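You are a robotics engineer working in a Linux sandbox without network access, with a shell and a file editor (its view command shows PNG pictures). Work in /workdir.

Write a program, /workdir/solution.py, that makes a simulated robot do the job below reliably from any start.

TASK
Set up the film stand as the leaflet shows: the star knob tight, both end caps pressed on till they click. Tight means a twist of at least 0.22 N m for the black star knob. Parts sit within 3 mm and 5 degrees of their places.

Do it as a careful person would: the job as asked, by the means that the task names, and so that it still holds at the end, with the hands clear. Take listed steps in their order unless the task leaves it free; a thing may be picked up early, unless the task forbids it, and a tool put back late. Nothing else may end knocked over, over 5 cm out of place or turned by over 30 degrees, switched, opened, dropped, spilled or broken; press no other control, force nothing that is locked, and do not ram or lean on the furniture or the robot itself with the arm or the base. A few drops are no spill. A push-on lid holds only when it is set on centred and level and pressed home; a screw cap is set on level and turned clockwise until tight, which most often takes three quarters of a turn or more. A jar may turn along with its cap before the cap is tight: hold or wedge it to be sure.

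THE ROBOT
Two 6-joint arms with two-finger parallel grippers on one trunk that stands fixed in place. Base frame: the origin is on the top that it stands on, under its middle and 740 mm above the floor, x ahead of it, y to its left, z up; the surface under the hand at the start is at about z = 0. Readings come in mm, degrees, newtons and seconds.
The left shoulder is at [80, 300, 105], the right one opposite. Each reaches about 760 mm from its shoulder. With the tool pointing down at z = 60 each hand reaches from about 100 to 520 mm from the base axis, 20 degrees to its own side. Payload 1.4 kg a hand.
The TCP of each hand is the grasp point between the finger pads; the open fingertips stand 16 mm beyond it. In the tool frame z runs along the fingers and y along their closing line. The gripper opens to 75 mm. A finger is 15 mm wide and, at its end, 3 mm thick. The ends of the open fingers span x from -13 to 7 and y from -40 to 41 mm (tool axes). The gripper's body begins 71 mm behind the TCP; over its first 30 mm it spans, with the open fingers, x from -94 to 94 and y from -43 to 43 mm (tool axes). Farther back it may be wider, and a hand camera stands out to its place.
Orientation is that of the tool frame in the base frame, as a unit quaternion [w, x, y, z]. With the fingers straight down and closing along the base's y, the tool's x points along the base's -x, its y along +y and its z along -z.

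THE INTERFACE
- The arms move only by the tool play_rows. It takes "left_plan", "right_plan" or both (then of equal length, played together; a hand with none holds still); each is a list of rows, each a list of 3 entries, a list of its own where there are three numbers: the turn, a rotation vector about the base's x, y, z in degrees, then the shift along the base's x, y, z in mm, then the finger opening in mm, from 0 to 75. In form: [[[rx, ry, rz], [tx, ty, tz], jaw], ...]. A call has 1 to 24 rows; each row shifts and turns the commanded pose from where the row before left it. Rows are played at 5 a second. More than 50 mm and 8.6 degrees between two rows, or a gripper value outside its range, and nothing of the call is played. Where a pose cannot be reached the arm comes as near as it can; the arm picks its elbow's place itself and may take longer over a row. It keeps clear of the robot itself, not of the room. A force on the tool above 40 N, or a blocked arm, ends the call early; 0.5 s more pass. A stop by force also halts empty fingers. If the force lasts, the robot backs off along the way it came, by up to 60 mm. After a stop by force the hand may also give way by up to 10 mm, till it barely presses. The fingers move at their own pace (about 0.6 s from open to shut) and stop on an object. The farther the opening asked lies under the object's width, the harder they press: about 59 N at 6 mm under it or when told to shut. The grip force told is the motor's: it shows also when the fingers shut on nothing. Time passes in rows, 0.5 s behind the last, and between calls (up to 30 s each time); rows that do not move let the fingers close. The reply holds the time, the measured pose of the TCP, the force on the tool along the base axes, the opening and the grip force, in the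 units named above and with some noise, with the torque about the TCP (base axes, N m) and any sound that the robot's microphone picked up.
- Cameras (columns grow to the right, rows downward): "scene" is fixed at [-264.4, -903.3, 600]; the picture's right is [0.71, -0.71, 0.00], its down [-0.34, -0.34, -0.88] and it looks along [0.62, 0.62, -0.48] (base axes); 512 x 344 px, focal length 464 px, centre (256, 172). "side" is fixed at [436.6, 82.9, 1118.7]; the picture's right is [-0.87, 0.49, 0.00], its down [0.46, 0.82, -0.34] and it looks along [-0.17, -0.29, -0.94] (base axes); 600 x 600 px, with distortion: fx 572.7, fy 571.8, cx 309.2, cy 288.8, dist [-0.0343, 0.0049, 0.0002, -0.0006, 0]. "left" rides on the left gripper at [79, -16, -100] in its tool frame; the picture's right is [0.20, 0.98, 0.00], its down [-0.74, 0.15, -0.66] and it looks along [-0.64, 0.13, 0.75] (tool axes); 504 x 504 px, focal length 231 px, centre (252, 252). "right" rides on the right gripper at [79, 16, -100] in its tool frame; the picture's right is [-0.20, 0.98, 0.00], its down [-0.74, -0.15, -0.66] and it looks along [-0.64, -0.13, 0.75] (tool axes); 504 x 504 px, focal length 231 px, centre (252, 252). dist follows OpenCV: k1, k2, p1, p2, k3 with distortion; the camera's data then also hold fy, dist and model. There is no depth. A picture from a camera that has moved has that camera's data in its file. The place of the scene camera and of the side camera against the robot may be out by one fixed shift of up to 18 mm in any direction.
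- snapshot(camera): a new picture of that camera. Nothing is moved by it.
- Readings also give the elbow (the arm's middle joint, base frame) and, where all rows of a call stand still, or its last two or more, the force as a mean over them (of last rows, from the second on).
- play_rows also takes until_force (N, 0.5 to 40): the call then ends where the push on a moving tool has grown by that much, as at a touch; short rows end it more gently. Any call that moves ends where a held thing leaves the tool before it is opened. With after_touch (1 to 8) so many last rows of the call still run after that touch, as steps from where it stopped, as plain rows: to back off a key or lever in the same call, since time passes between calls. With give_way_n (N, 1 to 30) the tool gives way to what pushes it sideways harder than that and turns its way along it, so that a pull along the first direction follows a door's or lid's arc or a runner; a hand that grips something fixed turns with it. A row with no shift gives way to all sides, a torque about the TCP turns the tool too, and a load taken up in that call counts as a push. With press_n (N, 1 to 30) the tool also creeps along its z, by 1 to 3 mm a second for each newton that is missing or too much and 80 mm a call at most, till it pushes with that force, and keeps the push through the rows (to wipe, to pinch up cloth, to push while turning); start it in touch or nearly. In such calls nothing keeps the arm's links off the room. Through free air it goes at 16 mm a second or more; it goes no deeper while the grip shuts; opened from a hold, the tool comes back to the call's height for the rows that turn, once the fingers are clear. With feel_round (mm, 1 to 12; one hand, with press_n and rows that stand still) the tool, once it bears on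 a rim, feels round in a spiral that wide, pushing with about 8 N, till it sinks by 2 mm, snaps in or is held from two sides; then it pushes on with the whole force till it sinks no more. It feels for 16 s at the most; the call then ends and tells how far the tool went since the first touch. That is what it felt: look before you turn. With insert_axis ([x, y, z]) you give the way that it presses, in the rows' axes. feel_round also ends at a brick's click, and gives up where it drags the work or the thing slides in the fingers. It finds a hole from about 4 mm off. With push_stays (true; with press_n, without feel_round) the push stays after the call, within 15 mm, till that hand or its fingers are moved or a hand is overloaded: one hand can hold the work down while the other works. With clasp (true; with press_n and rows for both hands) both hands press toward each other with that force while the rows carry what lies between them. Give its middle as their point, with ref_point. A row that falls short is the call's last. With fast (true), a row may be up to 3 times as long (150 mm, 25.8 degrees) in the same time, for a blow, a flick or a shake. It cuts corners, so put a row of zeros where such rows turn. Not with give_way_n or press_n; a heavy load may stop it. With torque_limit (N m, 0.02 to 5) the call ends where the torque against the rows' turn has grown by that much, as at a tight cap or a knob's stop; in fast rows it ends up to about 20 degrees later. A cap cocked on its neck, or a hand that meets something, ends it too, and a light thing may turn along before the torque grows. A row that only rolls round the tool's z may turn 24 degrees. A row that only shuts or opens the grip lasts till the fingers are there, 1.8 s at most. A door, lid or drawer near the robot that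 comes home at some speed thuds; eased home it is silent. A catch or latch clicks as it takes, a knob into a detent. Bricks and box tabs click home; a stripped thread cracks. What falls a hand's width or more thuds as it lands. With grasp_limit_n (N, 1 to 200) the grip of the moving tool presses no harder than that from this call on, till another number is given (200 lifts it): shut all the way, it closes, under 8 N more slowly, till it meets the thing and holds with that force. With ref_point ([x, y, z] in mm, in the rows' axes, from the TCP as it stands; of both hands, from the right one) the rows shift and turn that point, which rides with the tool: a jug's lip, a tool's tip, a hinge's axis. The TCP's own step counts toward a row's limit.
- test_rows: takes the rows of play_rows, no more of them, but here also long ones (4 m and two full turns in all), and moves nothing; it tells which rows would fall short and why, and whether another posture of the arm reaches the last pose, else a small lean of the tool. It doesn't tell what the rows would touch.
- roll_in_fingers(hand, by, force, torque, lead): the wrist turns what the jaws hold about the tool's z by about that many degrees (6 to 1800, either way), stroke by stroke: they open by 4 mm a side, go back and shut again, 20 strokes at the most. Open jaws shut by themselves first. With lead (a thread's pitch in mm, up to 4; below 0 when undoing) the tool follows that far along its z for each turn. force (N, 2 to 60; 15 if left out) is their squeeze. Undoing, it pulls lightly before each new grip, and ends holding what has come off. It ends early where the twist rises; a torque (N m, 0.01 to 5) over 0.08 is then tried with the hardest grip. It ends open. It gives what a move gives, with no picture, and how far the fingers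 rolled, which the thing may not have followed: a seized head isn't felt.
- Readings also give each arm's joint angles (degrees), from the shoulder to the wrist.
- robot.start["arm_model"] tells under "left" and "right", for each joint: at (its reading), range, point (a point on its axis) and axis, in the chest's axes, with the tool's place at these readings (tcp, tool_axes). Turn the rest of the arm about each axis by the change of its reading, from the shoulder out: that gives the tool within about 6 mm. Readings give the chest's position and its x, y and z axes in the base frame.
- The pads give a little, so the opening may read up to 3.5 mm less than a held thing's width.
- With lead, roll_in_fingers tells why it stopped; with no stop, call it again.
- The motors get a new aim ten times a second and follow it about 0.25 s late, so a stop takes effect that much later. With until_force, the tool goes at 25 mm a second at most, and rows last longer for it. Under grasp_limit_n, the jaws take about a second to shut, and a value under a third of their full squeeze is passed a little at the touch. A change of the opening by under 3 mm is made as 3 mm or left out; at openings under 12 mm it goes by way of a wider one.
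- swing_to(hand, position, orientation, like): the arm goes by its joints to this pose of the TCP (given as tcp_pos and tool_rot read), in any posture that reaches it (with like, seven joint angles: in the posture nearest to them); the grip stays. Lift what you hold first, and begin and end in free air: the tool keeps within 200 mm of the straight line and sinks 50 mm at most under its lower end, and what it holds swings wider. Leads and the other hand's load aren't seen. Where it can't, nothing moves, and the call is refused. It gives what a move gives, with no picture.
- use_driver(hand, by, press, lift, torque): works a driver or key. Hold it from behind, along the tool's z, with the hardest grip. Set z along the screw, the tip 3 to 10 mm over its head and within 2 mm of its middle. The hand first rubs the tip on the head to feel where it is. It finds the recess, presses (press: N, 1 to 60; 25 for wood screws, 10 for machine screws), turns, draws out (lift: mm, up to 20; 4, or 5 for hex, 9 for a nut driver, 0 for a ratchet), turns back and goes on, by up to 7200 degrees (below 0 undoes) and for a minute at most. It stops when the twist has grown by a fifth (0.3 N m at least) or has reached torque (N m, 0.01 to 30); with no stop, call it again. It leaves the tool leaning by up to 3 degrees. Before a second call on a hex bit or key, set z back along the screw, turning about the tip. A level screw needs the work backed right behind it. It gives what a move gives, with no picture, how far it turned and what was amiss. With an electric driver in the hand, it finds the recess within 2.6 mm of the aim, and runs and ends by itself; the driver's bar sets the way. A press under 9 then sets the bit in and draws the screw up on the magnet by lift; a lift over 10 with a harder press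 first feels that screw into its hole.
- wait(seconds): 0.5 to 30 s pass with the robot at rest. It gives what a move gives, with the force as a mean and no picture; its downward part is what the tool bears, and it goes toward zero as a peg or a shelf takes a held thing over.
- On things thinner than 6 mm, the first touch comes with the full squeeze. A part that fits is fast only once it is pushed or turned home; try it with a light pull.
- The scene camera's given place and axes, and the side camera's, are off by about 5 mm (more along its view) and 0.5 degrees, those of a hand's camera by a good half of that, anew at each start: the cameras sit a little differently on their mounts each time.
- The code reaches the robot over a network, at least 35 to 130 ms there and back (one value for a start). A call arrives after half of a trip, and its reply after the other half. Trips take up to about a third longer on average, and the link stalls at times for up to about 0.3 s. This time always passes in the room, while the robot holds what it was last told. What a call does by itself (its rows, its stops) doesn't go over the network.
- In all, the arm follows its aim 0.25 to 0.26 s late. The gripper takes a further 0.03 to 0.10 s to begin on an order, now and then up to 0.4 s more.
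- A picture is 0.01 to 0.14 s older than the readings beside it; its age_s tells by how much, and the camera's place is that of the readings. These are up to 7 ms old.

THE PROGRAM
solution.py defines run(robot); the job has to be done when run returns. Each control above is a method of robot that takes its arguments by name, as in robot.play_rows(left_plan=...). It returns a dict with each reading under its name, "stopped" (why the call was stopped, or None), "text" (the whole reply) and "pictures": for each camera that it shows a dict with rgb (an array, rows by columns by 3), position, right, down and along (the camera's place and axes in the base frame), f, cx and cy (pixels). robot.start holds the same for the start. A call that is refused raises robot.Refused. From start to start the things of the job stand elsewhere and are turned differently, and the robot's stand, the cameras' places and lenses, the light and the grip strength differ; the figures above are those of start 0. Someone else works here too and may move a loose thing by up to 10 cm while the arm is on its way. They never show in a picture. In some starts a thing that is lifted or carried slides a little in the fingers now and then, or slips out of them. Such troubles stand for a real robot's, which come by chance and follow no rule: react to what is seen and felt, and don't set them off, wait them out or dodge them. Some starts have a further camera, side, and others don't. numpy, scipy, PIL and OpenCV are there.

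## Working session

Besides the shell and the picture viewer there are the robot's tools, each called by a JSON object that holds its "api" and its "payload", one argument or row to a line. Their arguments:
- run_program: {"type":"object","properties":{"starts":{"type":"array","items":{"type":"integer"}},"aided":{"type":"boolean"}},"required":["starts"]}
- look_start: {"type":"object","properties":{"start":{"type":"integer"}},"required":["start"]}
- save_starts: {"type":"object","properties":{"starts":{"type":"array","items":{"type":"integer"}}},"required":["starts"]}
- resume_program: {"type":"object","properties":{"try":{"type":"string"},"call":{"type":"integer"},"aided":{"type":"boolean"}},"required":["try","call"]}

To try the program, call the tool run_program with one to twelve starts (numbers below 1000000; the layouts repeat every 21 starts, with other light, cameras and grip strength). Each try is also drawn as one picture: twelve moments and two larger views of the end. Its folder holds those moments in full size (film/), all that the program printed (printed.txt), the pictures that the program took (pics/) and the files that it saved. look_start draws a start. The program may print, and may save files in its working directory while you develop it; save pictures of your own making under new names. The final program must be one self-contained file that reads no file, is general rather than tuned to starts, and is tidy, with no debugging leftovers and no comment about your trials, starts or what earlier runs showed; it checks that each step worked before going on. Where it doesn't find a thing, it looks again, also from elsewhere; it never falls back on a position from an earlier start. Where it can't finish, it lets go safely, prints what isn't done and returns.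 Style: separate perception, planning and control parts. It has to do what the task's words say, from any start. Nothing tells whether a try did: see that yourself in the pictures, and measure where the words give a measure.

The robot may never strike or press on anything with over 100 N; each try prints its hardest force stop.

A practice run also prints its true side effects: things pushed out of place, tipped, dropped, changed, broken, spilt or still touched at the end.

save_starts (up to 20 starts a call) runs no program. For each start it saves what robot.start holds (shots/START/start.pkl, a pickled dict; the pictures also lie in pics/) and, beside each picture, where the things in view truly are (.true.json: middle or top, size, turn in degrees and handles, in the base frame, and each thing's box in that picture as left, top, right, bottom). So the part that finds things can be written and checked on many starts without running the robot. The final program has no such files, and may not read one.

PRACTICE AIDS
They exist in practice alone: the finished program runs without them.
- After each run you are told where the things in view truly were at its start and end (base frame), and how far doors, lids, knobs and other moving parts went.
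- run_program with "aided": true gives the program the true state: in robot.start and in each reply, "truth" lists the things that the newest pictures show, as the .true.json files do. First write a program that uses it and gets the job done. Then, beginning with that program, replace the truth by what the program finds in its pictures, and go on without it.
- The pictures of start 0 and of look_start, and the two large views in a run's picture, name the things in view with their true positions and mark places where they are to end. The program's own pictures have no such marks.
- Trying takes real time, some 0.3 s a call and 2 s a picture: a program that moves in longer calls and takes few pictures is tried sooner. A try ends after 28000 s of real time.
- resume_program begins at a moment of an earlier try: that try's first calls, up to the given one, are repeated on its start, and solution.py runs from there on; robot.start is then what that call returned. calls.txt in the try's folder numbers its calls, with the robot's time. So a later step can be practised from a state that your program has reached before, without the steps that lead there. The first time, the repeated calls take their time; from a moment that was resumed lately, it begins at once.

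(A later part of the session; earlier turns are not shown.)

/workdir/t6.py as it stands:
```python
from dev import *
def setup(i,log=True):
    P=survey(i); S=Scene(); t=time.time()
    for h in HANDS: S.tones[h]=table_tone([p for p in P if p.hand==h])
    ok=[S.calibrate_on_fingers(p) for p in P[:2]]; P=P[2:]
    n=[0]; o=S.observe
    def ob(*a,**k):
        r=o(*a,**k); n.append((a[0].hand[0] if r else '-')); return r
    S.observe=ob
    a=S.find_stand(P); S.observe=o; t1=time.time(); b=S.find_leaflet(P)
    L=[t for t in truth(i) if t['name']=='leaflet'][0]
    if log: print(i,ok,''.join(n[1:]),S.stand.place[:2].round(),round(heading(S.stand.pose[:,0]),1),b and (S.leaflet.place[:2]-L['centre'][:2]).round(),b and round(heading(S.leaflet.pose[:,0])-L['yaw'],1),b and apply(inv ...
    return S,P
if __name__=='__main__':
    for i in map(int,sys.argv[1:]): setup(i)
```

```bash
cd /workdir; cat src/s5*.py 
```

```text
# ======================================================================================
# Planning: grips, free ways and places to set things down
# ======================================================================================

def perch(yaw, roll):
    """A drawn-in posture in which the hand is high above everything."""
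    return vec(yaw, -25, 88, 86, 0, roll)


def nearest_hand(point):
    return min(HANDS, key=lambda hand: norm(arm_base(hand) - point))


@dataclass
class Grip:
    """The tool's pose in a held thing's frame.

    Where there is no room to come square to a thing, the closing fingers turn it clockwise by `skew`.
    """
    pose: np.ndarray
    cost: float
    skew: float = 0.0


def grips(tips, tilts, asides=(0,), skews=(0,)):
    """Grips from above, with the fingertips at a height over the thing's foot."""
    for tilt, aside, skew in itertools.product(tilts, asides, skews):
        pose = tool_pose(np.zeros(3), 0, tilt)
        on_axis, *corners = apply(pose, np.array([(1 + tilt / 15, 0, 16), (-4.4, 0, 16), (6, 0, 16)]))
        pose = shift(aside - on_axis[0], 0, tips - min(corner[2] for corner in corners)) @ pose
        yield Grip(pose, ((tilt - 8) / 14) ** 2 + abs(skew) / 8, skew)


def pinches(thing, height, angle):
    """Grips that turn a thing to an angle from upright: the hand leans one way to take it and the other to leave it."""
    spin = turn(2, thing.kind.symmetry / 2 * (45 < thing.angle < 135))
    depth = 12.5 if thing.kind.width < 20 else 11
    for tilt, way in itertools.product(range(-42, 69, 4), (1, -1)):
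        after = tilt + way * (thing.angle - angle)
        if -42 <= after <= 68 and (thing.angle - angle > 20 or tilt % 3 == 0):
            pose = spin @ tool_pose(UP * height, 0, tilt + way * thing.angle) @ shift(-1, 0, -depth)
            yield Grip(pose, ((tilt - 8) / 25) ** 2 + ((after - 8) / 25) ** 2)


def grip_groups(thing, seat):
    """Groups of grips for taking a thing to a seat, the handier ones first."""
    kind, angle, groups = thing.kind, angle_between(seat.pose[:3, 2], UP), []
    usual, high = kind.tips
    if angle < 1:
        steep = (8, 24, 32) if seat.on_post else (8, 24, 40, 43, 46, 49, 51, 53, 55)
        groups += [grips(usual, range(0, steep[2] + 1, 8)), [*grips(high, steep), *grips(usual, (-8, -16, -24, -32))]]
    if angle < 1 and kind is TIE_BAR:
        groups += [grips(usual, range(-16, 33, 8), asides=(-22, 22)),
                   grips(usual, range(-8, 33, 8), skews=(-24, -12, 12, 24))]
    if thing.angle > 5 and not seat.on_post:
        groups += [pinches(thing, height, angle) for height in kind.pinches]
    return groups


def release_angles(kind, below=360):
    """Angles from upright at which to let go of a thing so that it comes to lie in a rest below some angle."""
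    return [angle for rest, most in kind.rests if rest < below for angle in np.unique(np.linspace(rest, most, 3))]


def arm_balls(links):
    """Centres and radii of balls that cover an arm down to its gripper."""
    centres = [apply(link, np.array(balls, float)[:, :3]) for link, balls in zip(links, ARM_BALLS)]
    return np.concatenate(centres, -2), vec(*(ball[3] for balls in ARM_BALLS for ball in balls))


@lru_cache(maxsize=None)
def hand_points(hand, jaw):
    """Points on the hand in the tool's frame, each with the room that it wants round it."""
    parts = ((fingers(jaw).skin(4), 0), (palm(jaw).skin(10), 3), (hand_camera(hand).skin(10), 5))
    return np.vstack([points for points, _ in parts]), np.concatenate([[room] * len(points) for points, room in parts])


@dataclass(eq=False)
class Load:
    """A thing in a hand, its pose in the tool's frame and how wide it is between the fingers."""
    thing: Thing
    pose: np.ndarray
    width: float = 0.0


@dataclass
class Option:
    """A pose of the tool at which it takes or leaves a thing, reached in a straight line from `away`."""
    cost: float
    pose: np.ndarray
    away: np.ndarray


@dataclass
class Seat:
    """Where a thing is to go: from `rise` above, let go at most `slide` above, with room to turn by `twist`."""
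    pose: np.ndarray
    rise: float = 30.0
    slide: float = 0.0
    twist: float = 0.0
    on_post: bool = False


@dataclass
class Transfer:
    cost: float
    hand: str
    thing: Thing
    grip: Grip
    seat: Seat
    pick: Option
    place: Option


def cheapest(ways):
    return min(filter(None, ways), key=lambda way: way.cost, default=None)


class Planner:
    """Plans for one arm at a time, while the other is at rest."""

    PICK_LIFT = 50
    LEAST_GAP, FREE_GAP, TRAVEL_HEIGHT = 2.5, 14.0, 85.0

    def __init__(self, scene):
        self.scene, self.calibration = scene, scene.calibration
        self.rests = {hand: perch(0, 0) for hand in HANDS}
        self.failed_picks, self.foreseen = [], []

    def choose_rests(self):
        """An idle arm turns as far outward as the wall and the leaflet let it."""
        for hand, outward in HANDS.items():
            postures = np.array([perch(outward * yaw, 0) for yaw in range(0, 61, 10)])
            free = np.logical_and.accumulate(self.gaps(hand, postures, 75) > 50)
            self.rests[hand] = postures[max(0, free.sum() - 1)]

    # ---------------------------------------------------------------- room round the arm

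    def gaps(self, hand, joints, jaw, load=None, without=(), close=False):
        """The room round the arm in each posture. Close work may come right down to what lies under it."""
        links = self.calibration.links(hand, joints)
        local, wanted = hand_points(hand, round(jaw))
        if load:
            skin = apply(load.pose, load.thing.kind.shape.skin(6))
            local, wanted = np.vstack([local, skin]), np.r_[wanted, np.ones(len(skin))]
        centres, radii = arm_balls(links)
        points = np.concatenate([apply(links[3], local), centres[:, 4:]], 1).astype(np.float32)
        wanted = np.r_[wanted, radii[4:] + 5]
        lowest = (points[..., 2] - wanted).min(1)
        gaps = np.where(close & (lowest > 1), 50.0, lowest)
        gaps = np.minimum(gaps, (self.scene.wall_distance(points) - wanted - 10).min(1))
        low, high = points.min(1) - 90, points.max(1) + 90
        for solid, pose in self.scene.solids(without, self.foreseen):
            corners = apply(pose, solid.corners)
            first, last = corners.min(0), corners.max(0)
            rows = np.flatnonzero(np.all((high > first) & (low < last), 1) & ~(close & (lowest > last[2] + 1)))
            beyond = np.maximum(first - points[rows], points[rows] - last).max(-1) - wanted
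            row, column = np.nonzero(beyond < 25)
            distance = solid.distance(apply(inverse(pose), points[rows[row], column])) - wanted[column]
            np.minimum.at(gaps, rows[row], np.maximum(distance, beyond[row, column]))
        own = norm(points[:, :len(local), None] - centres[:, None, :4]) - radii[:4]
        return np.min([gaps, own.min((1, 2)) - 5, self.gaps_to_other_arm(hand, points, wanted),
                       self.gaps_as_read(hand, joints, jaw)], 0)

    def gaps_as_read(self, hand, joints, jaw):
        """The robot keeps its hand off its pole by the readings, not by where the hand truly is."""
        tools, gaps = forward(hand, joints), np.full(len(joints), np.inf)
        near = norm(tools[:, :2, 3]) < 180
        if near.any():
            gaps[near] = ROBOT_POLE.distance(apply(tools[near], hand_points(hand, round(jaw))[0][::2])).min(1) + 3
        return gaps

    def gaps_to_other_arm(self, hand, points, wanted):
        other = next(other for other in HANDS if other != hand)
        links = self.calibration.links(other, self.rests[other])
        centres, radii = arm_balls(links)
        centres = np.vstack([centres[1:], apply(links[3], np.array([(-35, 0, -50), (79, 0, -100)]))])
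        step = np.r_[0:points.shape[1] - 11:12, points.shape[1] - 11:points.shape[1]]
        return (norm(points[:, step, None] - centres) - wanted[step, None] - np.r_[radii[1:], 90, 45] - 25).min((1, 2))

    def route(self, hand, start, goal, jaw, load=None, without=()):
        """Postures that lead the arm to the goal through free air, high above the table if it can be; or None."""
        ends = np.array([start, goal])
        end_gaps, end_places = self.gaps(hand, ends, jaw, load, without), forward(hand, ends)[:, :3, 3]
        height = self.TRAVEL_HEIGHT + 16 + (load.thing.kind.tips[0] if load else 0)
        random = np.random.default_rng(0)

        def free(a, b, climb):
            line = np.linspace(a, b, int(np.abs(b - a).max() / 2.5) + 2)
            offsets = forward(hand, line)[:, None, :3, 3] - end_places
            floor = np.minimum(height, (end_places[:, 2] + climb * norm(offsets[..., :2])).min(1) - 4)
            if climb and np.any(offsets[:, 0, 2] + end_places[0, 2] < floor):
                return False
            wanted = np.minimum(self.FREE_GAP, (end_gaps - 1.5 + 0.15 * np.maximum(norm(offsets) - 40, 0)).min(1))
            return np.all(self.gaps(hand, line, jaw, load, without) >= wanted)

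        def exits(joints, climb, scatter):
            tool = self.calibration.tool(hand, joints)
            ways = [[joints]] + [[joints, self.calibration.joints(hand, raised(tool, up))] for up in (35, 80)]
            ways = [way for way in ways if np.isfinite(way).all()]
            for way, share in itertools.product(list(ways), (0.3, 0.6, 1.0)):
                high = way[-1] + share * (perch(joints[0], joints[5]) - way[-1])
                ways.append(way + [within_limits(hand, high + scatter * random.normal(0, (12, 9, 12, 15, 9, 25)), 1)])
            return [way for way in ways if np.isfinite(way).all() and all(
                free(a, b, climb) for a, b in zip(way, way[1:]))]

        if free(start, goal, 0.6):
            return [goal]
        for climb, scatter in ((0.6, 0), (0, 0), (0, 1), (0, 1), (0, 2)):
            pairs = itertools.product(exits(start, climb, scatter), exits(goal, climb, scatter))
            for out, back in sorted(pairs, key=lambda p: np.abs(np.diff(p[0] + p[1][::-1], axis=0)).max(1).sum())[:40]:
                if free(out[-1], back[-1], climb):
                    return out[1:] + back[::-1]
        return None

    # ---------------------------------------------------------------- grips

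    def rate(self, hand, poses, shifts, jaw, without):
        """The cost of working at each of the tool's poses after each shift; infinite where it can't be."""
        joints = self.calibration.joints(hand, np.array([shift(step) @ poses for step in shifts]))
        reached = np.isfinite(joints).all(-1) & np.isfinite(joints[-1]).all(-1)
        costs = np.full(reached.shape, np.inf)
        if reached.any():
            joints = joints[reached]
            gaps = self.gaps(hand, joints, jaw, without=without, close=True)
            low, high = JOINT_LIMITS[hand]
            strain = np.maximum(0, 1 - np.minimum(joints - low, high - joints) / 10).sum(1)
            cost = 16 / np.clip(gaps, 1, 16) + strain + np.abs(joints[:, 4]) / 60 + np.abs(joints[:, 5]) / 200
            costs[reached] = np.where(gaps > self.LEAST_GAP, cost, np.inf)
        return costs

    def rate_picks(self, hand, thing, poses, away, without=()):
        """The cost of taking a thing at each of the tool's poses; the camera has to see it on the way down."""
        costs = self.rate(hand, poses, np.outer((0, 0.28, 0.6, 1), away), thing.kind.opening, (thing, *without)).max(0)
        near = [t for t in [self.scene.stand] + self.scene.things
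                if t not in (thing, *without) and norm(t.place - thing.place) < 220]
        points = thing.inside
        for k in np.flatnonzero(np.isfinite(costs)):
            eye, shown = (poses[k] @ CAMERA_MOUNT[hand])[:3, 3] + away, np.ones(len(points), bool)
            for other in near:
                shown &= other.kind.shape.entry(
                    apply(inverse(other.pose), eye), (points - eye) @ other.pose[:3, :3], 2.0) > 1
            costs[k] += 5 * (1 - shown.mean()) if shown.mean() > 0.35 else np.inf
            failures = sum(norm(difference(poses[k], pose)) < 20 for pose in self.failed_picks)
            costs[k] += 8 * failures if failures < 2 else np.inf
        return costs

    def is_free(self, thing, seat, without=()):
        """Whether no loose thing is in a thing's own way down to its seat."""
        poses = np.array([raised(seat.pose, height) for height in np.arange(0, seat.rise, 5)])
        points = apply(poses, thing.kind.shape.skin(6))
        return all(other.kind.shape.distance(apply(inverse(other.pose), points)).min() > 4
                   for other in self.scene.things
                   if not other.fitted and other not in (thing, *without) and norm(other.place - seat.pose[:3, 3]) < 200)

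    def pick(self, hand, thing, grip, without=()):
        """The best way to take a thing with a grip, or None."""
        poses, outward = [], direction(bearing(hand, thing.middle))
        for end in thing.ends:
            first = 0 if thing.kind.symmetry else heading((UP + 0.01 * outward) @ end[:3, :3])
            poses += list(end @ turn(2, first + np.arange(0, 360, thing.kind.symmetry or 15)) @ grip.pose)
        poses = np.array(poses)
        poses = turned(poses[(np.abs(poses[:, 2, 1]) < 0.52) & (poses[:, 2, 2] < -0.35)], thing.middle, grip.skew)
        for back in (0, 45) if len(poses) else ():
            away = UP * self.PICK_LIFT - outward * back
            costs = self.rate_picks(hand, thing, poses, away, without) + 8 * np.abs(poses[:, 2, 1])
            if np.isfinite(costs).any():
                return Option(costs.min() + back / 10, poses[costs.argmin()], away)
        return None

    def place(self, hand, thing, hold, seat, without=()):
        """The best way to bring a thing to its seat while the tool has the pose `hold` in its frame, or None."""
        kind = thing.kind
        poses = seat.pose @ turn(2, np.arange(0, 360, 180 if kind is TIE_BAR else 15)) @ hold
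        if seat.pose[2, 2] < 0.9999:
            poses = turned(poses[poses[:, 2, 2].argmin()], Thing(kind, seat.pose).middle, np.arange(0, 360, 15))
        drops = np.arange(0, seat.slide + 1, 5.0)
        heights = np.r_[drops, np.linspace(drops[-1], seat.rise + 2, 5)[1:]]
        costs = self.rate(hand, poses, np.outer(heights, UP), kind.opening, (thing, *without))
        turns = [np.roll(costs, step, 1) for step in range(round(seat.twist / 15) + 1)]
        costs[:-1] = np.max(turns, 0)[:-1]
        costs = np.maximum.accumulate(costs[::-1])[::-1][:len(drops)] + drops[:, None] / 8
        if not np.isfinite(costs).any():
            return None
        drop, best = np.unravel_index(costs.argmin(), costs.shape)
        return Option(costs[drop, best], raised(poses[best], drops[drop]), UP * (seat.rise - drops[drop]))

    def transfer(self, thing, seat, without=()):
        """The best way for one hand to take a thing to its seat, or None."""
        if not self.is_free(thing, seat, without):
            return None
        for group in grip_groups(thing, seat):
            ways = []
            for hand, grip in itertools.product(HANDS, group):
                pick = self.pick(hand, thing, grip, without)
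                place = pick and self.place(hand, thing, grip.pose, seat, without)
                if place:
                    ways.append(Transfer(pick.cost + place.cost + grip.cost, hand, thing, grip, seat, pick, place))
            for way in sorted(ways, key=lambda way: way.cost)[:5]:
                if self.is_passable(way, without):
                    return way
        return None

    def above(self, hand, option):
        """The posture from which an option's straight approach begins."""
        return self.calibration.joints(hand, shift(option.away) @ option.pose, margin=-1.0)

    def is_passable(self, way, without):
        """Whether the arm can get from its rest to the thing, and with the thing to its seat."""
        hand, thing = way.hand, way.thing
        first, second = self.above(hand, way.pick), self.above(hand, way.place)
        return (self.route(hand, self.rests[hand], first, thing.kind.opening, without=without) and self.route(
            hand, first, second, thing.kind.width, Load(thing, inverse(way.grip.pose)), (thing, *without)))

    # ---------------------------------------------------------------- detours

    def free_seats(self, thing, hands, angle=0):
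        """Bare places amid the things and the robot's feet, those first that are roomy and handy for the hands."""
        scene, rest = self.scene, thing.kind.resting(angle)
        cells = scene.cells[::4, ::4][ndimage.binary_erosion(scene.bare, iterations=3)[::4, ::4]]
        solids = scene.solids([thing])
        known = np.vstack([apply(pose, solid.corners) for solid, pose in solids])
        planes = ConvexHull(known[known[:, 2] < 15, :2]).equations
        cells = cells[(cells[:, :2] @ planes[:, :2].T + planes[:, 2]).max(1) < -40]
        room = np.min([solid.distance(apply(inverse(pose), cells + 5 * UP)) for solid, pose in solids], 0)
        room -= norm(apply(rest, thing.kind.shape.corners)[:, :2]).max()
        costs = 100 / np.clip(room, 1, 100) + sum(
            ((norm(cells - arm_base(hand) * (1, 1, 0)) - 370) / 110) ** 2 for hand in hands)
        costs[(room < 20) | (cells[:, 0] < 110)] = np.inf
        while np.isfinite(costs).any():
            cell = cells[costs.argmin()]
            costs[norm(cells - cell) < 50] = np.inf
            between = np.mean([bearing(hand, cell) for hand in hands])
            for yaw in (between + 90, between)[:1 + (thing.kind is TIE_BAR)]:
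                yield Seat(shift(cell) @ turn(2, yaw) @ rest)

    def parking(self, thing, seat=None, without=()):
        """A transfer to a free place on the table, from which the thing can go on to its seat if one is given."""
        hands = [nearest_hand(thing.place), nearest_hand((seat or thing).pose[:3, 3])]
        ways = []
        stops = (stop for stop in self.free_seats(thing, hands) if norm(stop.pose[:3, 3] - thing.place) > 60)
        for stop in itertools.islice(stops, 12):
            second = seat and self.transfer(Thing(thing.kind, stop.pose), seat, (thing, *without))
            first = (second or not seat) and self.transfer(thing, stop, without)
            if first:
                ways.append(replace(first, cost=first.cost + (second.cost if second else 0)))
            if len(ways) == 3:
                break
        return cheapest(ways)

    def righting(self, thing, without=()):
        """A transfer that leaves a fallen thing upright, or where it tips into a rest that is nearer to upright."""
        for angle in release_angles(thing.kind, below=thing.angle - 20):
            for stop in itertools.islice(self.free_seats(thing, [nearest_hand(thing.place)], angle), 5):
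                way = self.transfer(thing, stop, without)
                if way:
                    return way
        return None

    def relaying(self, thing, without=()):
        """A transfer of a fallen thing to where it lies handy for being righted."""
        angle = min((rest for rest, _ in thing.kind.rests), key=lambda rest: abs(rest - thing.angle))
        for stop in itertools.islice(self.free_seats(thing, [nearest_hand(thing.place)], angle), 6):
            way = self.transfer(thing, stop, without)
            if way and self.righting(Thing(thing.kind, stop.pose), (thing, *without)):
                return way
        return None

    def next_transfer(self, things, seat=None):
        """What to do next to get one of the things to the seat, or else to a free place: move it or clear its way."""
        def best(without=()):
            fallen = [thing for thing in things if thing.angle > 20]
            return (cheapest(self.transfer(thing, seat, without) for thing in things if seat)
                    or cheapest(self.parking(thing, seat, without) for thing in things if thing.angle < 45)
                    or cheapest(self.righting(thing, without) for thing in fallen)
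                    or cheapest(self.relaying(thing, without) for thing in fallen))

        def nearness(other):
            return min(norm(other.place - it.pose[:3, 3]) for it in [seat] + things if it)

        way = best()
        for other in sorted((t for t in self.scene.loose() if t not in things), key=nearness)[:3]:
            way = way or (best([other]) and self.parking(other))
        return way

    def gets_hemmed_in(self, thing):
        """Whether no hand could take a thing any more once the steps before its own are done."""
        turn_of_thing = max(k for k, step in enumerate(STEPS) if step.kind is thing.kind)
        self.foreseen = [Thing(step.kind, self.scene.stand.pose @ step.pose) for step in STEPS[:turn_of_thing]]
        tries = itertools.product(itertools.chain(*grip_groups(thing, Seat(thing.pose))), HANDS)
        free = any(self.pick(hand, thing, grip, self.scene.loose()) for grip, hand in tries)
        self.foreseen = []
        return not free

    def precaution(self):
        """A transfer that gets a part into the open before the growing stack hems it in, or None."""
        for thing in self.scene.loose():
            way = not thing.stay and self.gets_hemmed_in(thing) and self.next_transfer([thing])
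            if way:
                return way
            thing.stay = True
        return None

    def set_aside(self, hand, joints, load):
        """A way to put a held thing on a free place, as upright as can be, or None."""
        for angle in release_angles(load.thing.kind):
            for stop in itertools.islice(self.free_seats(load.thing, [hand], angle), 10):
                place = self.place(hand, load.thing, inverse(load.pose), replace(stop, slide=5))
                if place and self.route(hand, joints, self.above(hand, place), load.width, load):
                    return place
        return None

    # ---------------------------------------------------------------- looking

    def lookouts(self, hand):
        """Postures high above the table from which to look for things."""
        postures = np.array([(yaw, *stretch, 0, roll) for yaw in range(-90, 91, 18) for roll in (-108, -60, 60, 108)
                             for stretch in ((-25, 88, 86), (0, 80, 75), (20, 60, 70))], float)
        return postures[self.gaps(hand, postures, 75) > 20]

    def close_ups(self, hand, thing):
        """Postures just above a thing from which to look at it."""
        poses = [tool_pose(vec(*thing.middle[:2], height), bearing(hand, thing.middle), tilt) @ turn(2, roll)
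                 for height in thing.middle[2] + vec(65, 100, 140) for tilt in (0, 20, 40) for roll in range(-100, 101, 40)]
        postures = self.calibration.joints(hand, np.array(poses))
        postures = postures[np.isfinite(postures).all(1)]
        return postures[self.gaps(hand, postures, 75) > 15] if len(postures) else postures

    def best_views(self, pictures, points, weights, without=()):
        """Orders pictures not yet taken by how much they would show of the weighted points."""
        def rough(picture):
            local = apply(inverse(self.calibration.camera(picture)), points)
            pixels = picture.pixels(local)
            return (picture.inside(pixels, 20) & (pixels[:, 1] < 270)) @ (weights / np.maximum(norm(local), 280) ** 2)

        return sorted(sorted(pictures, key=rough)[-12:], key=lambda p: -self.scene.sight(p, points, without) @ weights)

    def best_close_ups(self, pictures, thing, earlier):
        """Orders pictures not yet taken by how large they would show a thing, and from how new a side."""
        def line_of_sight(picture):
            return self.calibration.camera(picture)[:3, 3] - thing.middle

        def worth(picture):
            shown = self.scene.view(picture, [thing]).open_to(thing.inside).mean()
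            novelty = min([40] + [angle_between(line_of_sight(picture), line_of_sight(other)) for other in earlier])
            return shown ** 2 * novelty / norm(line_of_sight(picture))

        return sorted(pictures, key=worth)[:-13:-1]
```

```bash
cd /workdir; cat src/s6*.py; cat t8.py 
```

```text
# ======================================================================================
# Control: moving one arm
# ======================================================================================

class Stuck(Exception):
    """The job can't be finished."""


class Setback(Exception):
    """A step did not go as planned; it may be tried again after a fresh look."""


class Slip(Setback):
    """A held thing has left the fingers."""


def pose_of(position, rotation):
    pose = shift(vec(*position))
    pose[:3, :3] = rotation.as_matrix()
    return pose


def camera_of(data):
    return pose_of(data["position"], Rotation.from_matrix(np.array([data["right"], data["down"], data["along"]]).T))


class Arm:
    """Moves one arm. All moves start from the readings, so that what the joints give is made up."""

    def __init__(self, robot, hand, calibration):
        self.robot, self.hand, self.calibration = robot, hand, calibration
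        self.load, self.clicked = None, False
        self.read(robot.start)
        self.jaw, self.lens = self.width, robot.start["pictures"][hand]
        self.mount = inverse(self.reading) @ camera_of(self.lens)

    def read(self, reply):
        w, x, y, z = reply[f"{self.hand}_tool_rot"]
        self.reading = pose_of(reply[f"{self.hand}_tcp_pos"], Rotation.from_quat([x, y, z, w]))
        self.joints = solve_joints(self.hand, self.reading)
        self.width, self.twist = reply[f"{self.hand}_gripper_width"], reply[f"{self.hand}_moment"][2]
        self.clicked |= any(sound in reply["text"] for sound in ("snap", "click"))
        self.stopped = reply.get("stopped")

    @property
    def tool(self):
        return self.calibration.tool(self.hand, self.joints)

    def picture(self, reply=None):
        data = (reply or self.robot.snapshot(camera=self.hand))["pictures"][self.hand]
        return Picture(self.hand, data, solve_joints(self.hand, camera_of(data) @ inverse(self.mount)), self.width)

    def blank_picture(self, joints):
        """Stands in for the picture that the camera would take in another posture."""
        return Picture(self.hand, self.lens, joints, self.width)

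    def send(self, rows, **options):
        try:
            self.read(self.robot.play_rows(**{f"{self.hand}_plan": rows}, **options))
        except self.robot.Refused as refusal:
            raise Setback(f"a move of the {self.hand} arm was refused ({refusal})") from refusal

    def play(self, poses, rest=1, start=None, **options):
        """Plays rows through poses as the readings give them. Tells whether nothing stopped it.

        A hand that is held by the work names its own start: what it gives way by must not be made up.
        The elbow is moved the more slowly the more it is stretched.
        """
        rows, still = [], [[0, 0, 0], [0, 0, 0], float(min(self.jaw, 75))]
        poses = np.array([self.reading if start is None else start] + poses)
        elbows = np.nan_to_num(solve_joints(self.hand, poses)[:, 2])
        for k in range(1, len(poses)):
            step, (least, most) = difference(poses[k], poses[k - 1]), sorted(elbows[k - 1:k + 1])
            parts = int(max(norm(step[:3]) / 49, norm(step[3:]) / 8.5, (most - least) / max(1.5, least / 5 - 4.8))) + 1
            rows += [[(step[3:] / parts).tolist(), (step[:3] / parts).tolist(), still[2]]] * parts
        rows += [still] * rest
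        for first in range(0, len(rows), 24):
            self.send(rows[first:first + 24], **options)
            stopped = self.stopped
            if self.load and self.width < self.load.width - 4:
                self.send([still] * 3)
                self.load.width = self.width
                if self.width < 5:
                    raise Slip(f"the {self.load.thing.kind.name} slipped out of the fingers")
            if stopped:
                return False
        return True

    def follow(self, postures):
        """Goes through free air from posture to posture, more slowly with a load."""
        poses, stride = [], 28.0 if self.load else 42.0
        for a, b in zip([self.joints] + postures, postures):
            line = forward(self.hand, np.linspace(a, b, 60))
            steps = np.abs([difference(after, before) for before, after in zip(line, line[1:])])
            length = np.r_[0, np.cumsum(np.maximum(norm(steps[:, :3]) / stride, norm(steps[:, 3:]) / 8))]
            shares = np.interp(np.linspace(0, length[-1], int(length[-1]) + 2), length, np.linspace(0, 1, 60))
            poses += list(forward(self.hand, a + np.r_[shares[1:], 1][:, None] * (b - a)))
        if not self.play(poses, rest=0):
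            raise Setback(f"the {self.hand} arm was stopped on its way")
        if norm(self.reading[:3, 3] - poses[-1][:3, 3]) > 15:
            self.play([], rest=4)
        if norm(self.reading[:3, 3] - poses[-1][:3, 3]) > 20:
            raise Setback(f"the {self.hand} arm fell short")

    def reaches(self, pose):
        return np.isfinite(self.calibration.joints(self.hand, pose, margin=-1.0)).all()

    def as_read(self, pose):
        if not self.reaches(pose):
            raise Setback(f"a pose is out of the {self.hand} arm's reach")
        return forward(self.hand, self.calibration.joints(self.hand, pose, margin=-1.0))

    def glide(self, pose, stride=15.0, **options):
        """Moves the tool straight to a true pose. Tells whether nothing stopped it."""
        step = difference(self.as_read(pose), self.reading)
        count = int(max(norm(step[:3]) / stride, norm(step[3:]) / 6)) + 1
        return self.play([nudge(self.reading, step * k / count) for k in range(1, count + 1)], **options)

    def leave(self, away, **options):
        """Shifts the tool by a vector, or by as much of it as the arm can."""
        poses = [shift(share * away) @ self.tool for share in np.linspace(1, 0.05, 20)]
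        pose = next(filter(self.reaches, poses), None)
        if pose is not None:
            self.glide(pose, **options)

    def trace(self, poses, **options):
        """Moves the tool through true poses. Tells whether nothing stopped it."""
        return self.play([self.as_read(pose) for pose in poses], **options)

    def press(self, force, **options):
        self.play([], rest=8, press_n=force, insert_axis=[0, 0, -1], **options)

    def grip(self, jaw):
        self.jaw = jaw
        self.play([], rest=2)
from t6 import *
def check(i,S):
    o=[];E=[]
    for t in truth(i):
        if t['name']=='leaflet': continue
        c=[x for x in S.things if x.kind.name==t['name']]; x=min(c,key=lambda x:norm(x.middle-t['centre'])) if c else None
        nm=t['name'].split()[-1] if 'plug' not in t['name'] else t['name'][:3]
        if x is None or norm(x.middle-t['centre'])>25: o.append(f"MISS-{nm}{t['centre'][:2]}")
        else:
            E.append(x.middle-t['centre'])
            if x.quality<.62: o.append(f'{nm}:{x.quality:.2f},dz{E[-1][2]:.0f}')
    seen=[]
    for x in sorted(S.things,key=lambda x:-x.quality):
        if x.quality>.5 and (x in S.things or all(norm(x.middle-s)>20 for s in seen)) and not any(t['name']==x.kind.name and norm(x.middle-t['centre'])<20 for t in truth(i)):
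            seen.append(x.middle); q=[f'{y.kind.name[-3:]}{y.quality:.2f}' for y in S.things if y is not x and norm(y.middle-x.middle)<45]
            if x in S.things or not q or x.quality>float(q[0][3:])-.04: o.append(f"{'FALSE' if x in S.things else 'alt'}-{x.kind.name.split()[-1]}{x.middle.round()}:{x.quality:.2f}{''.join(q)}")
    return ' '.join(o)+f' | err {np.mean(E,0).round()} max {norm(np.array(E)).max():.0f}'
if __name__=='__main__':
  for i in map(int,sys.argv[1:]):
    S,P=setup(i,False); t=time.time(); S.map_table(P); S.find_parts(P,fallen=False); m=S.missing(); S.find_parts(P); m and print("   second:",[k.name for k in m]); pickle.dump((S.calibration.errors,S.stand.pose,S.leaflet.pose,S.wall,S.bare,[(t.kind.name,t.pose) for t in S.things]),open(f'view/S{i}.pkl','wb')); print(i,check(i,S),f'{time.time()-t:.0f}s',flush=True)
```

```bash
cd /workdir; cat src/s7*.py 
```

```text
# ======================================================================================
# The task
# ======================================================================================

class Job:
    HOVER, MOST_SLIDE, ATTEMPTS = 11, 9, 10
    STROKE, THREAD_LEAD, THREAD_START, TIGHT = 120, 1.5, 8, 0.45

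    def __init__(self, robot):
        self.robot, self.scene = robot, Scene()
        self.calibration, self.planner = self.scene.calibration, Planner(self.scene)
        self.arms = {hand: Arm(robot, hand, self.calibration) for hand in HANDS}

    # ---------------------------------------------------------------- moving

    def route(self, arm, posture):
        route = self.planner.route(arm.hand, arm.joints, posture, arm.jaw, arm.load)
        if not route:
            raise Setback(f"the {arm.hand} arm has no free way")
        return route

    def travel(self, arm, posture):
        arm.follow(self.route(arm, posture))

    def go(self, arm, posture):
        """Takes an arm through free air to a posture, once the other one is at rest."""
        for other in self.arms.values():
            if other is not arm and np.abs(other.joints - self.planner.rests[other.hand]).max() > 4:
                self.rest(other)
        self.travel(arm, posture)

    def rest(self, arm):
        self.travel(arm, self.planner.rests[arm.hand])

    def go_above(self, arm, option):
        self.go(arm, self.planner.above(arm.hand, option))

    # ---------------------------------------------------------------- looking round

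    def draw_in(self, arm, picture):
        """Takes a hand from its start up to its perch, clear of the stand's posts and the leaflet."""
        red, green, blue = np.moveaxis(picture.rgb[:200].astype(float), -1, 0)
        if ((blue > 1.55 * red) & (blue > 1.15 * green)).mean() > 0.1:
            arm.glide(raised(arm.tool, np.clip(153 - arm.tool[2, 3], 0, 35)))
        else:
            arm.glide(shift(-50, 28 * HANDS[arm.hand], 0) @ arm.tool)
        arm.follow([perch(arm.joints[0], arm.joints[5])])
        arm.jaw = 10.0
        arm.follow([perch(0, HANDS[arm.hand] * 90)])

    def sweep(self, arm, stops):
        """Pictures from the perch; each stop is a yaw and a roll of the hand toward the other arm."""
        pictures, inward = [], -HANDS[arm.hand]
        for yaw, roll in stops:
            posture = perch(inward * yaw, inward * roll)
            if self.scene.wall is None:
                arm.follow([posture])
            elif self.planner.gaps(arm.hand, posture[None], arm.jaw) > 20:
                self.travel(arm, posture)
            else:
                continue
            pictures.append(arm.picture())
        return pictures

    def survey(self):
        """Looks over the table between the arms first, and outward once it is known where the wall is."""
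        scene, pictures = self.scene, []
        first = {hand: arm.picture(self.robot.start) for hand, arm in self.arms.items()}
        for hand, arm in self.arms.items():
            self.draw_in(arm, first[hand])
        for hand, arm in self.arms.items():
            own = self.sweep(arm, ((0, -90), (25, -90), (50, -90), (75, -90), (60, 90), (35, 90), (10, 90)))
            scene.tones[hand] = table_tone(own)
            scene.calibrate_on_fingers(first[hand])
            pictures += own
        if not scene.find_stand(pictures):
            for arm in self.arms.values():
                pictures += self.sweep(arm, ((45, 0), (20, 45), (20, -45), (0, -110), (0, 110), (0, 0)))
            if not scene.find_stand(pictures):
                raise Stuck("the stand was not found")
        scene.find_leaflet(pictures)
        scene.map_table(pictures)
        self.planner.choose_rests()
        for arm in self.arms.values():
            pictures += self.sweep(arm, ((-15, 90), (-40, 90), (-65, 90), (-25, -90)))
            self.rest(arm)
        scene.map_table(pictures)
        scene.find_parts(pictures, fallen=False)
        self.search(pictures)

    def look(self, postures_of, order):
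        """Takes the first picture that an arm can get to, of those from the postures in the order given. May give None."""
        blanks = [arm.blank_picture(joints) for hand, arm in self.arms.items() for joints in postures_of(hand)]
        for blank in order(blanks):
            arm = self.arms[blank.hand]
            if np.abs(arm.joints - blank.joints).max() > 4 and self.planner.route(
                    arm.hand, arm.joints, blank.joints, arm.jaw):
                self.go(arm, blank.joints)
                return arm.picture()
        return None

    def look_at(self, points, weights, without=()):
        """Takes the picture that shows most of the weighted points."""
        picture = self.look(self.planner.lookouts, lambda blanks: self.planner.best_views(blanks, points, weights, without))
        if not picture:
            raise Setback("there is no place to look from")
        return picture

    def inspect(self, thing):
        """Looks at a thing from close by and from two sides, and finds it anew: this tells how it lies."""
        pictures = []
        for _ in range(2):
            pictures += filter(None, [self.look(lambda hand: self.planner.close_ups(hand, thing),
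                                                lambda blanks: self.planner.best_close_ups(blanks, thing, pictures))])
        if pictures:
            self.scene.things.remove(thing)
            if not any(other.kind is thing.kind for other in self.scene.find_parts(pictures)):
                self.scene.phantoms.append(thing)

    def search(self, pictures=(), most=12):
        """Looks for missing parts: first where they were lost, then where the table was seen least."""
        scene, pictures = self.scene, list(pictures)
        points = scene.cells[::6, ::6].reshape(-1, 3) + 15 * UP
        points = points[scene.near_table(points)]
        reach = np.min([norm(points - arm_base(hand)) for hand in HANDS], 0)
        weights = np.clip((720 - reach) / 100, 0, 1)
        weights *= 0.03 + sum(np.exp(-(norm((points - trace)[:, :2]) / 150) ** 2) for trace in scene.traces)
        for fresh in [pictures[:]] * bool(pictures) + [None] * most:
            if set(scene.missing()) <= {HOLDER}:
                break
            if not fresh:
                fresh = [self.look_at(points, weights)]
                scene.review(fresh[0])
                pictures += fresh
            for picture in fresh:
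                weights *= 1 - 0.9 * scene.sight(picture, points)
            for thing in scene.find_parts(fresh, pictures):
                self.inspect(thing)
        scene.traces.clear()

    def find(self, kind):
        """The parts of a kind that are still to be fitted."""
        def known():
            return [thing for thing in self.scene.loose() if thing.kind is kind]

        if self.scene.traces or not known():
            self.search(most=16)
        if not known():
            raise Stuck(f"the {kind.name} was not found")
        return known()

    # ---------------------------------------------------------------- taking and leaving

    def take(self, way):
        """Looks at a thing from above and again from close by, grips it and lifts it."""
        arm, thing, kind, pick = self.arms[way.hand], way.thing, way.thing.kind, way.pick
        thing.pose = turned(pick.pose, thing.middle, -way.grip.skew) @ inverse(way.grip.pose)
        hold = inverse(thing.pose) @ pick.pose
        self.planner.failed_picks.append(pick.pose)
        arm.jaw = kind.opening
        self.go_above(arm, pick)
        self.calibration.track(thing, thing.play(6, 1, 4))
        self.scene.review(self.watch(arm, thing), but=thing)
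        tool = thing.pose @ hold
        if self.scene.traces or np.isinf(self.planner.rate(
                arm.hand, tool[None], np.outer((0, 0.5, 1), pick.away), kind.opening, [thing])).any():
            raise Setback(f"the {kind.name} can't be taken as planned")
        arm.glide(shift(0.36 * pick.away) @ tool)
        self.watch(arm, thing)
        arm.glide(thing.pose @ hold, stride=5, until_force=12)
        if norm(difference(arm.tool, thing.pose @ hold)[:3]) < 5:
            arm.grip(0.0)
        if not 0.55 * kind.width < arm.width < kind.width + 8:
            arm.grip(kind.opening)
            self.scene.lose(thing, thing.place)
            raise Setback(f"the fingers did not get the {kind.name}")
        pose = inverse(arm.tool) @ turned(thing.pose, thing.middle, way.grip.skew)
        arm.load = Load(thing, shift(0, -apply(pose, UP * hold[2, 3])[1], 0) @ pose, arm.width)
        arm.clicked = False
        self.scene.things.remove(thing)
        self.planner.failed_picks.clear()
        arm.leave(pick.away)
        self.mind_load(arm)

    def watch(self, arm, thing):
        """Takes a picture and corrects a thing's pose by it. Gives the picture."""
        picture = arm.picture()
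        if not self.scene.observe(picture, thing):
            self.scene.lose(thing, thing.place)
            raise Setback(f"the {thing.kind.name} is not where it was")
        return picture

    def find_load(self, arm, picture):
        """Updates how the held thing sits in the fingers. Gives how far it has slid or turned; None if unseen."""
        fit, before = self.scene.see_load(picture, arm.load.thing.kind, arm.load.pose), arm.load.pose
        if not fit:
            return None
        arm.load.pose = inverse(self.calibration.tool(arm.hand, picture.joints)) @ fit.pose
        return max(norm(arm.load.pose[:3, 3] - before[:3, 3]), angle_between(arm.load.pose[:3, 2], before[:3, 2]))

    def mind_load(self, arm):
        """Makes sure that the held thing has not slid in the fingers."""
        before = arm.load.pose
        if (self.find_load(arm, arm.picture()) or 0) > self.MOST_SLIDE:
            raise Setback(f"the {arm.load.thing.kind.name} has slid in the fingers")
        arm.load.pose = before

    def carry(self, arm, option):
        """Brings the held thing above its place, with a look at it before the last stretch."""
        *route, goal = self.route(arm, self.planner.above(arm.hand, option))
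        last = ([arm.joints] + route)[-1]
        length = norm(np.diff(forward(arm.hand, [last, goal])[:, :3, 3], axis=0))[0]
        route += [goal + (last - goal) * 80 / length] if length > 110 else []
        if route:
            arm.follow(route)
            self.mind_load(arm)
        arm.follow([goal])

    def tool_for(self, arm, goal):
        """The tool's pose that brings the held thing to a goal, turned no more than it has to be."""
        spin = heading((inverse(goal) @ arm.tool @ arm.load.pose)[:, 0])
        if arm.load.thing.kind is TIE_BAR:
            spin -= wrap(spin, 180)
        return goal @ turn(2, spin) @ inverse(arm.load.pose)

    def let_go(self, arm, pose, lift):
        thing, arm.load = arm.load.thing, None
        arm.grip(thing.kind.opening)
        thing.pose = pose
        self.scene.things.append(thing)
        arm.leave(UP * lift)

    def set_down(self, arm, option):
        """Puts the held thing on the table."""
        thing = arm.load.thing
        self.go_above(arm, option)
        self.find_load(arm, arm.picture())
        thing.pose = arm.tool @ arm.load.pose
        goal = raised(option.pose, max(arm.tool[2, 3] - thing.bottom - option.pose[2, 3] - 1, -3))
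        arm.glide(raised(goal, 10), rest=0)
        arm.glide(goal, stride=4, until_force=8)
        self.let_go(arm, arm.tool @ arm.load.pose, self.planner.PICK_LIFT)
        tips_over = thing.angle > 8
        self.scene.settle(thing)
        thing.stay = True
        if tips_over:
            self.inspect(thing)

    # ---------------------------------------------------------------- fitting

    def aim(self, arm, step):
        """Looks at the held thing and the stand together. Gives the tool's pose that seats the thing."""
        picture = arm.picture()
        slide = self.find_load(arm, picture)
        if slide is None or slide > self.MOST_SLIDE:
            raise Setback(f"the {step.kind.name} does not sit well in the fingers")
        stand = self.scene.observe(picture, self.scene.stand, held=[(step.kind, arm.load.pose)])
        self.find_load(arm, picture)
        return self.tool_for(arm, (stand or self.scene.stand).pose @ step.pose)

    def sunk(self, arm, step, seated):
        """How far the held thing's foot is below the top of its post."""
        return step.depth + seated[2, 3] - arm.tool[2, 3]

    def find_post(self, arm, step):
        """Lowers the held thing onto its post. Gives the tool's pose that seats it.

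        A touch on the post's top tells how far off the camera judged the thing's distance to be.
        If making up for that does not help, the hand feels round for the hole.
        """
        arm.glide(raised(self.aim(arm, step), step.depth + 7))
        seated = self.aim(arm, step)
        for attempt in range(3):
            for height in (4.5, 2.5):
                arm.glide(raised(seated, step.depth + height), rest=0)
            arm.glide(raised(seated, step.depth - 8), stride=2, until_force=8)
            if attempt == 2 and self.sunk(arm, step, seated) < 4.5:
                arm.press(5, feel_round=5)
                seated = shift(*(arm.tool - seated)[:2, 3], 0) @ seated
            sunk = self.sunk(arm, step, seated)
            if self.start_thread(arm) if step.kind is KNOB else sunk > 4.5:
                return seated
            ray = apply(arm.tool, arm.load.pose[:3, 3] - CAMERA_MOUNT[arm.hand][:3, 3]) - arm.tool[:3, 3]
            if attempt == 0:
                seated = shift(ray / ray[2] * -np.clip(sunk, -2.5, 2.5)) @ seated
            arm.glide(raised(seated, step.depth + 7), stride=5)
            if attempt == 1:
                seated = self.aim(arm, step)
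        raise Setback(f"the {step.kind.name} does not go on its post")

    def start_thread(self, arm):
        """Turns the knob under a light push, then tries it with a light pull. Tells whether it holds."""
        start, axis = arm.tool, (arm.tool @ arm.load.pose)[:3, 3]
        arc = turned(start, axis, np.linspace(0, self.STROKE, 17))
        arm.trace(arc[1:], press_n=5, insert_axis=[0, 0, -1], torque_limit=0.4)
        low = arm.tool
        arm.glide(raised(low, 9), stride=3, until_force=8)
        if arm.tool[2, 3] - low[2, 3] < 4:
            return True
        arm.trace([raised(pose, 6) for pose in arc[::-1]])
        return False

    def tighten(self, arm, step, seated):
        """Screws the knob down stroke by stroke, until the twist has grown well beyond that of free turning."""
        axis, free_twists = (self.scene.stand.pose @ step.pose)[:3, 3], [0.0]
        load, arm.load = arm.load, None
        for stroke in range(30):
            start = raised(seated, max(0.0, self.THREAD_START - stroke * self.THREAD_LEAD * self.STROKE / 360))
            arc = turned(start, axis, np.linspace(0, self.STROKE, 17))
            arm.grip(64)
            arm.trace(arc[::-1])
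            arm.grip(0.0)
            if abs(arm.width - load.width) > 8:
                break
            if arm.trace(arc[1:], torque_limit=0.2):
                free_twists.append(arm.twist)
                continue
            angle = wrap(heading(start[:, 0]) - heading(arm.tool[:, 0]))
            arc = [arm.as_read(pose) for pose in turned(start, axis, np.arange(angle, self.STROKE + 4, 4))]
            for before, after in zip(arc, arc[1:]):
                arm.play([after], rest=3, start=before)
                if arm.twist > self.TIGHT + np.median(free_twists):
                    arm.load = load
                    return
        arm.grip(64)
        raise Stuck("the knob does not get tight")

    def press_home(self, arm, seated):
        """Presses a cap on, harder each time, until it clicks."""
        arm.glide(seated, stride=4, until_force=8)
        for force in (12, 17, 22):
            if not arm.clicked:
                arm.press(force)
        if not arm.clicked:
            raise Setback("the cap does not click")

    def is_down(self, step, thing, picture=None):
        """Tells by sight, from elsewhere too if need be, whether a part has gone down to its seat.

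        If it has not, it is noted as lying on top of its post, or as lost.
        """
        weights, fits = np.ones(len(thing.inside)), []
        for _ in range(3):
            picture = picture or self.look_at(thing.inside, weights, [thing])
            fits += self.scene.see_on_post(picture, thing, step.depth)
            if any(abs(fit.pose[2, 3] - thing.place[2]) < 3 for fit in fits):
                return True
            weights *= 1 - 0.9 * self.scene.sight(picture, thing.inside, [thing])
            picture = None
        high = [fit for fit in fits if fit.pose[2, 3] > step.post[2] - 30]
        if high:
            thing.pose = max(high, key=lambda fit: fit.support).pose
            self.scene.settle(thing)
        else:
            self.scene.lose(thing, thing.place)
        return False

    def fit(self, step):
        """Does one step of the leaflet, by way of the table if no single grip will do."""
        seat = Seat(self.scene.stand.pose @ step.pose, step.depth + self.HOVER, step.slide,
                    twist=self.STROKE * (step.kind is KNOB), on_post=True)
        for _ in range(8):
            things = self.find(step.kind)
            way = self.planner.precaution() or self.planner.next_transfer(things, seat)
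            if not way:
                break
            arm = self.arms[way.hand]
            self.take(way)
            if way.seat is not seat:
                self.set_down(arm, way.place)
                continue
            self.carry(arm, way.place)
            seated = self.find_post(arm, step)
            if step.kind is KNOB:
                self.tighten(arm, step, way.place.pose)
            elif step.kind is CAP:
                self.press_home(arm, seated)
            else:
                drop = seat.rise - way.place.away[2]
                arm.glide(raised(seated, min(drop, step.depth - self.sunk(arm, step, seated))), stride=5, until_force=8)
            self.let_go(arm, self.scene.stand.pose @ step.pose, self.sunk(arm, step, seated) + self.HOVER)
            way.thing.fitted = self.is_down(step, way.thing, arm.picture())
            if not way.thing.fitted:
                raise Setback(f"the {step.kind.name} is not seen in its place")
            return
        self.scene.lose(things[0], things[0].place)
        raise Setback(f"there is no way to bring the {step.kind.name} to its place")

    # ---------------------------------------------------------------- setbacks and the end

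    def recover(self):
        """Gets the hands empty and up from the table."""
        for arm in self.arms.values():
            if arm.load and arm.width < 5:
                self.scene.lose(arm.load.thing, arm.tool[:3, 3])
                arm.load = None
            if not arm.load and not arm.jaw:
                arm.grip(min(75.0, arm.width + 15))
            if arm.tool[2, 3] < 170:
                arm.leave(UP * 40, until_force=15)
            if arm.load:
                self.unload(arm)

    def unload(self, arm):
        """Puts the held thing on a free place, or else lowers it onto whatever is under it."""
        self.find_load(arm, arm.picture())
        option, thing = self.planner.set_aside(arm.hand, arm.joints, arm.load), arm.load.thing
        if option:
            self.set_down(arm, option)
        else:
            arm.leave(UP * (20 - arm.tool[2, 3]), stride=5, until_force=8)
            self.let_go(arm, arm.tool @ arm.load.pose, self.planner.PICK_LIFT)
            self.scene.lose(thing, thing.place)

    def fell_into_place(self, step):
        """Looks on the post for a part that was lost over it. The knob and the caps need more than to fall there."""
        thing = Thing(step.kind, self.scene.stand.pose @ step.pose)
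        nearest = min((norm((trace - thing.place)[:2]) for trace in self.scene.traces), default=0)
        if step.kind in self.scene.missing() and nearest < 50:
            self.scene.things.append(thing)
            thing.fitted = self.is_down(step, thing) and step.kind not in (KNOB, CAP)
        return thing.fitted

    def insist(self, step):
        for attempt in range(self.ATTEMPTS):
            try:
                if attempt:
                    self.recover()
                if not (attempt and self.fell_into_place(step)):
                    self.fit(step)
                return
            except Setback as setback:
                print(f"Setback: {setback}.")
        raise Stuck(f"the {step.kind.name} could not be fitted")

    def withdraw(self):
        """Leaves nothing in the hands and takes them clear."""
        for _ in range(4):
            try:
                self.recover()
                for arm in self.arms.values():
                    self.rest(arm)
                return
            except Setback as setback:
                print(f"Setback: {setback}.")


def run(robot):
    job, steps = Job(robot), list(STEPS)
    try:
        job.survey()
        while steps:
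            job.insist(steps[0])
            steps.pop(0)
    except (Stuck, Setback) as trouble:
        print(f"Can't finish: {trouble}. Not fitted: {', '.join(step.kind.name for step in steps)}.")
    if job.scene.wall is not None:
        job.withdraw()
```

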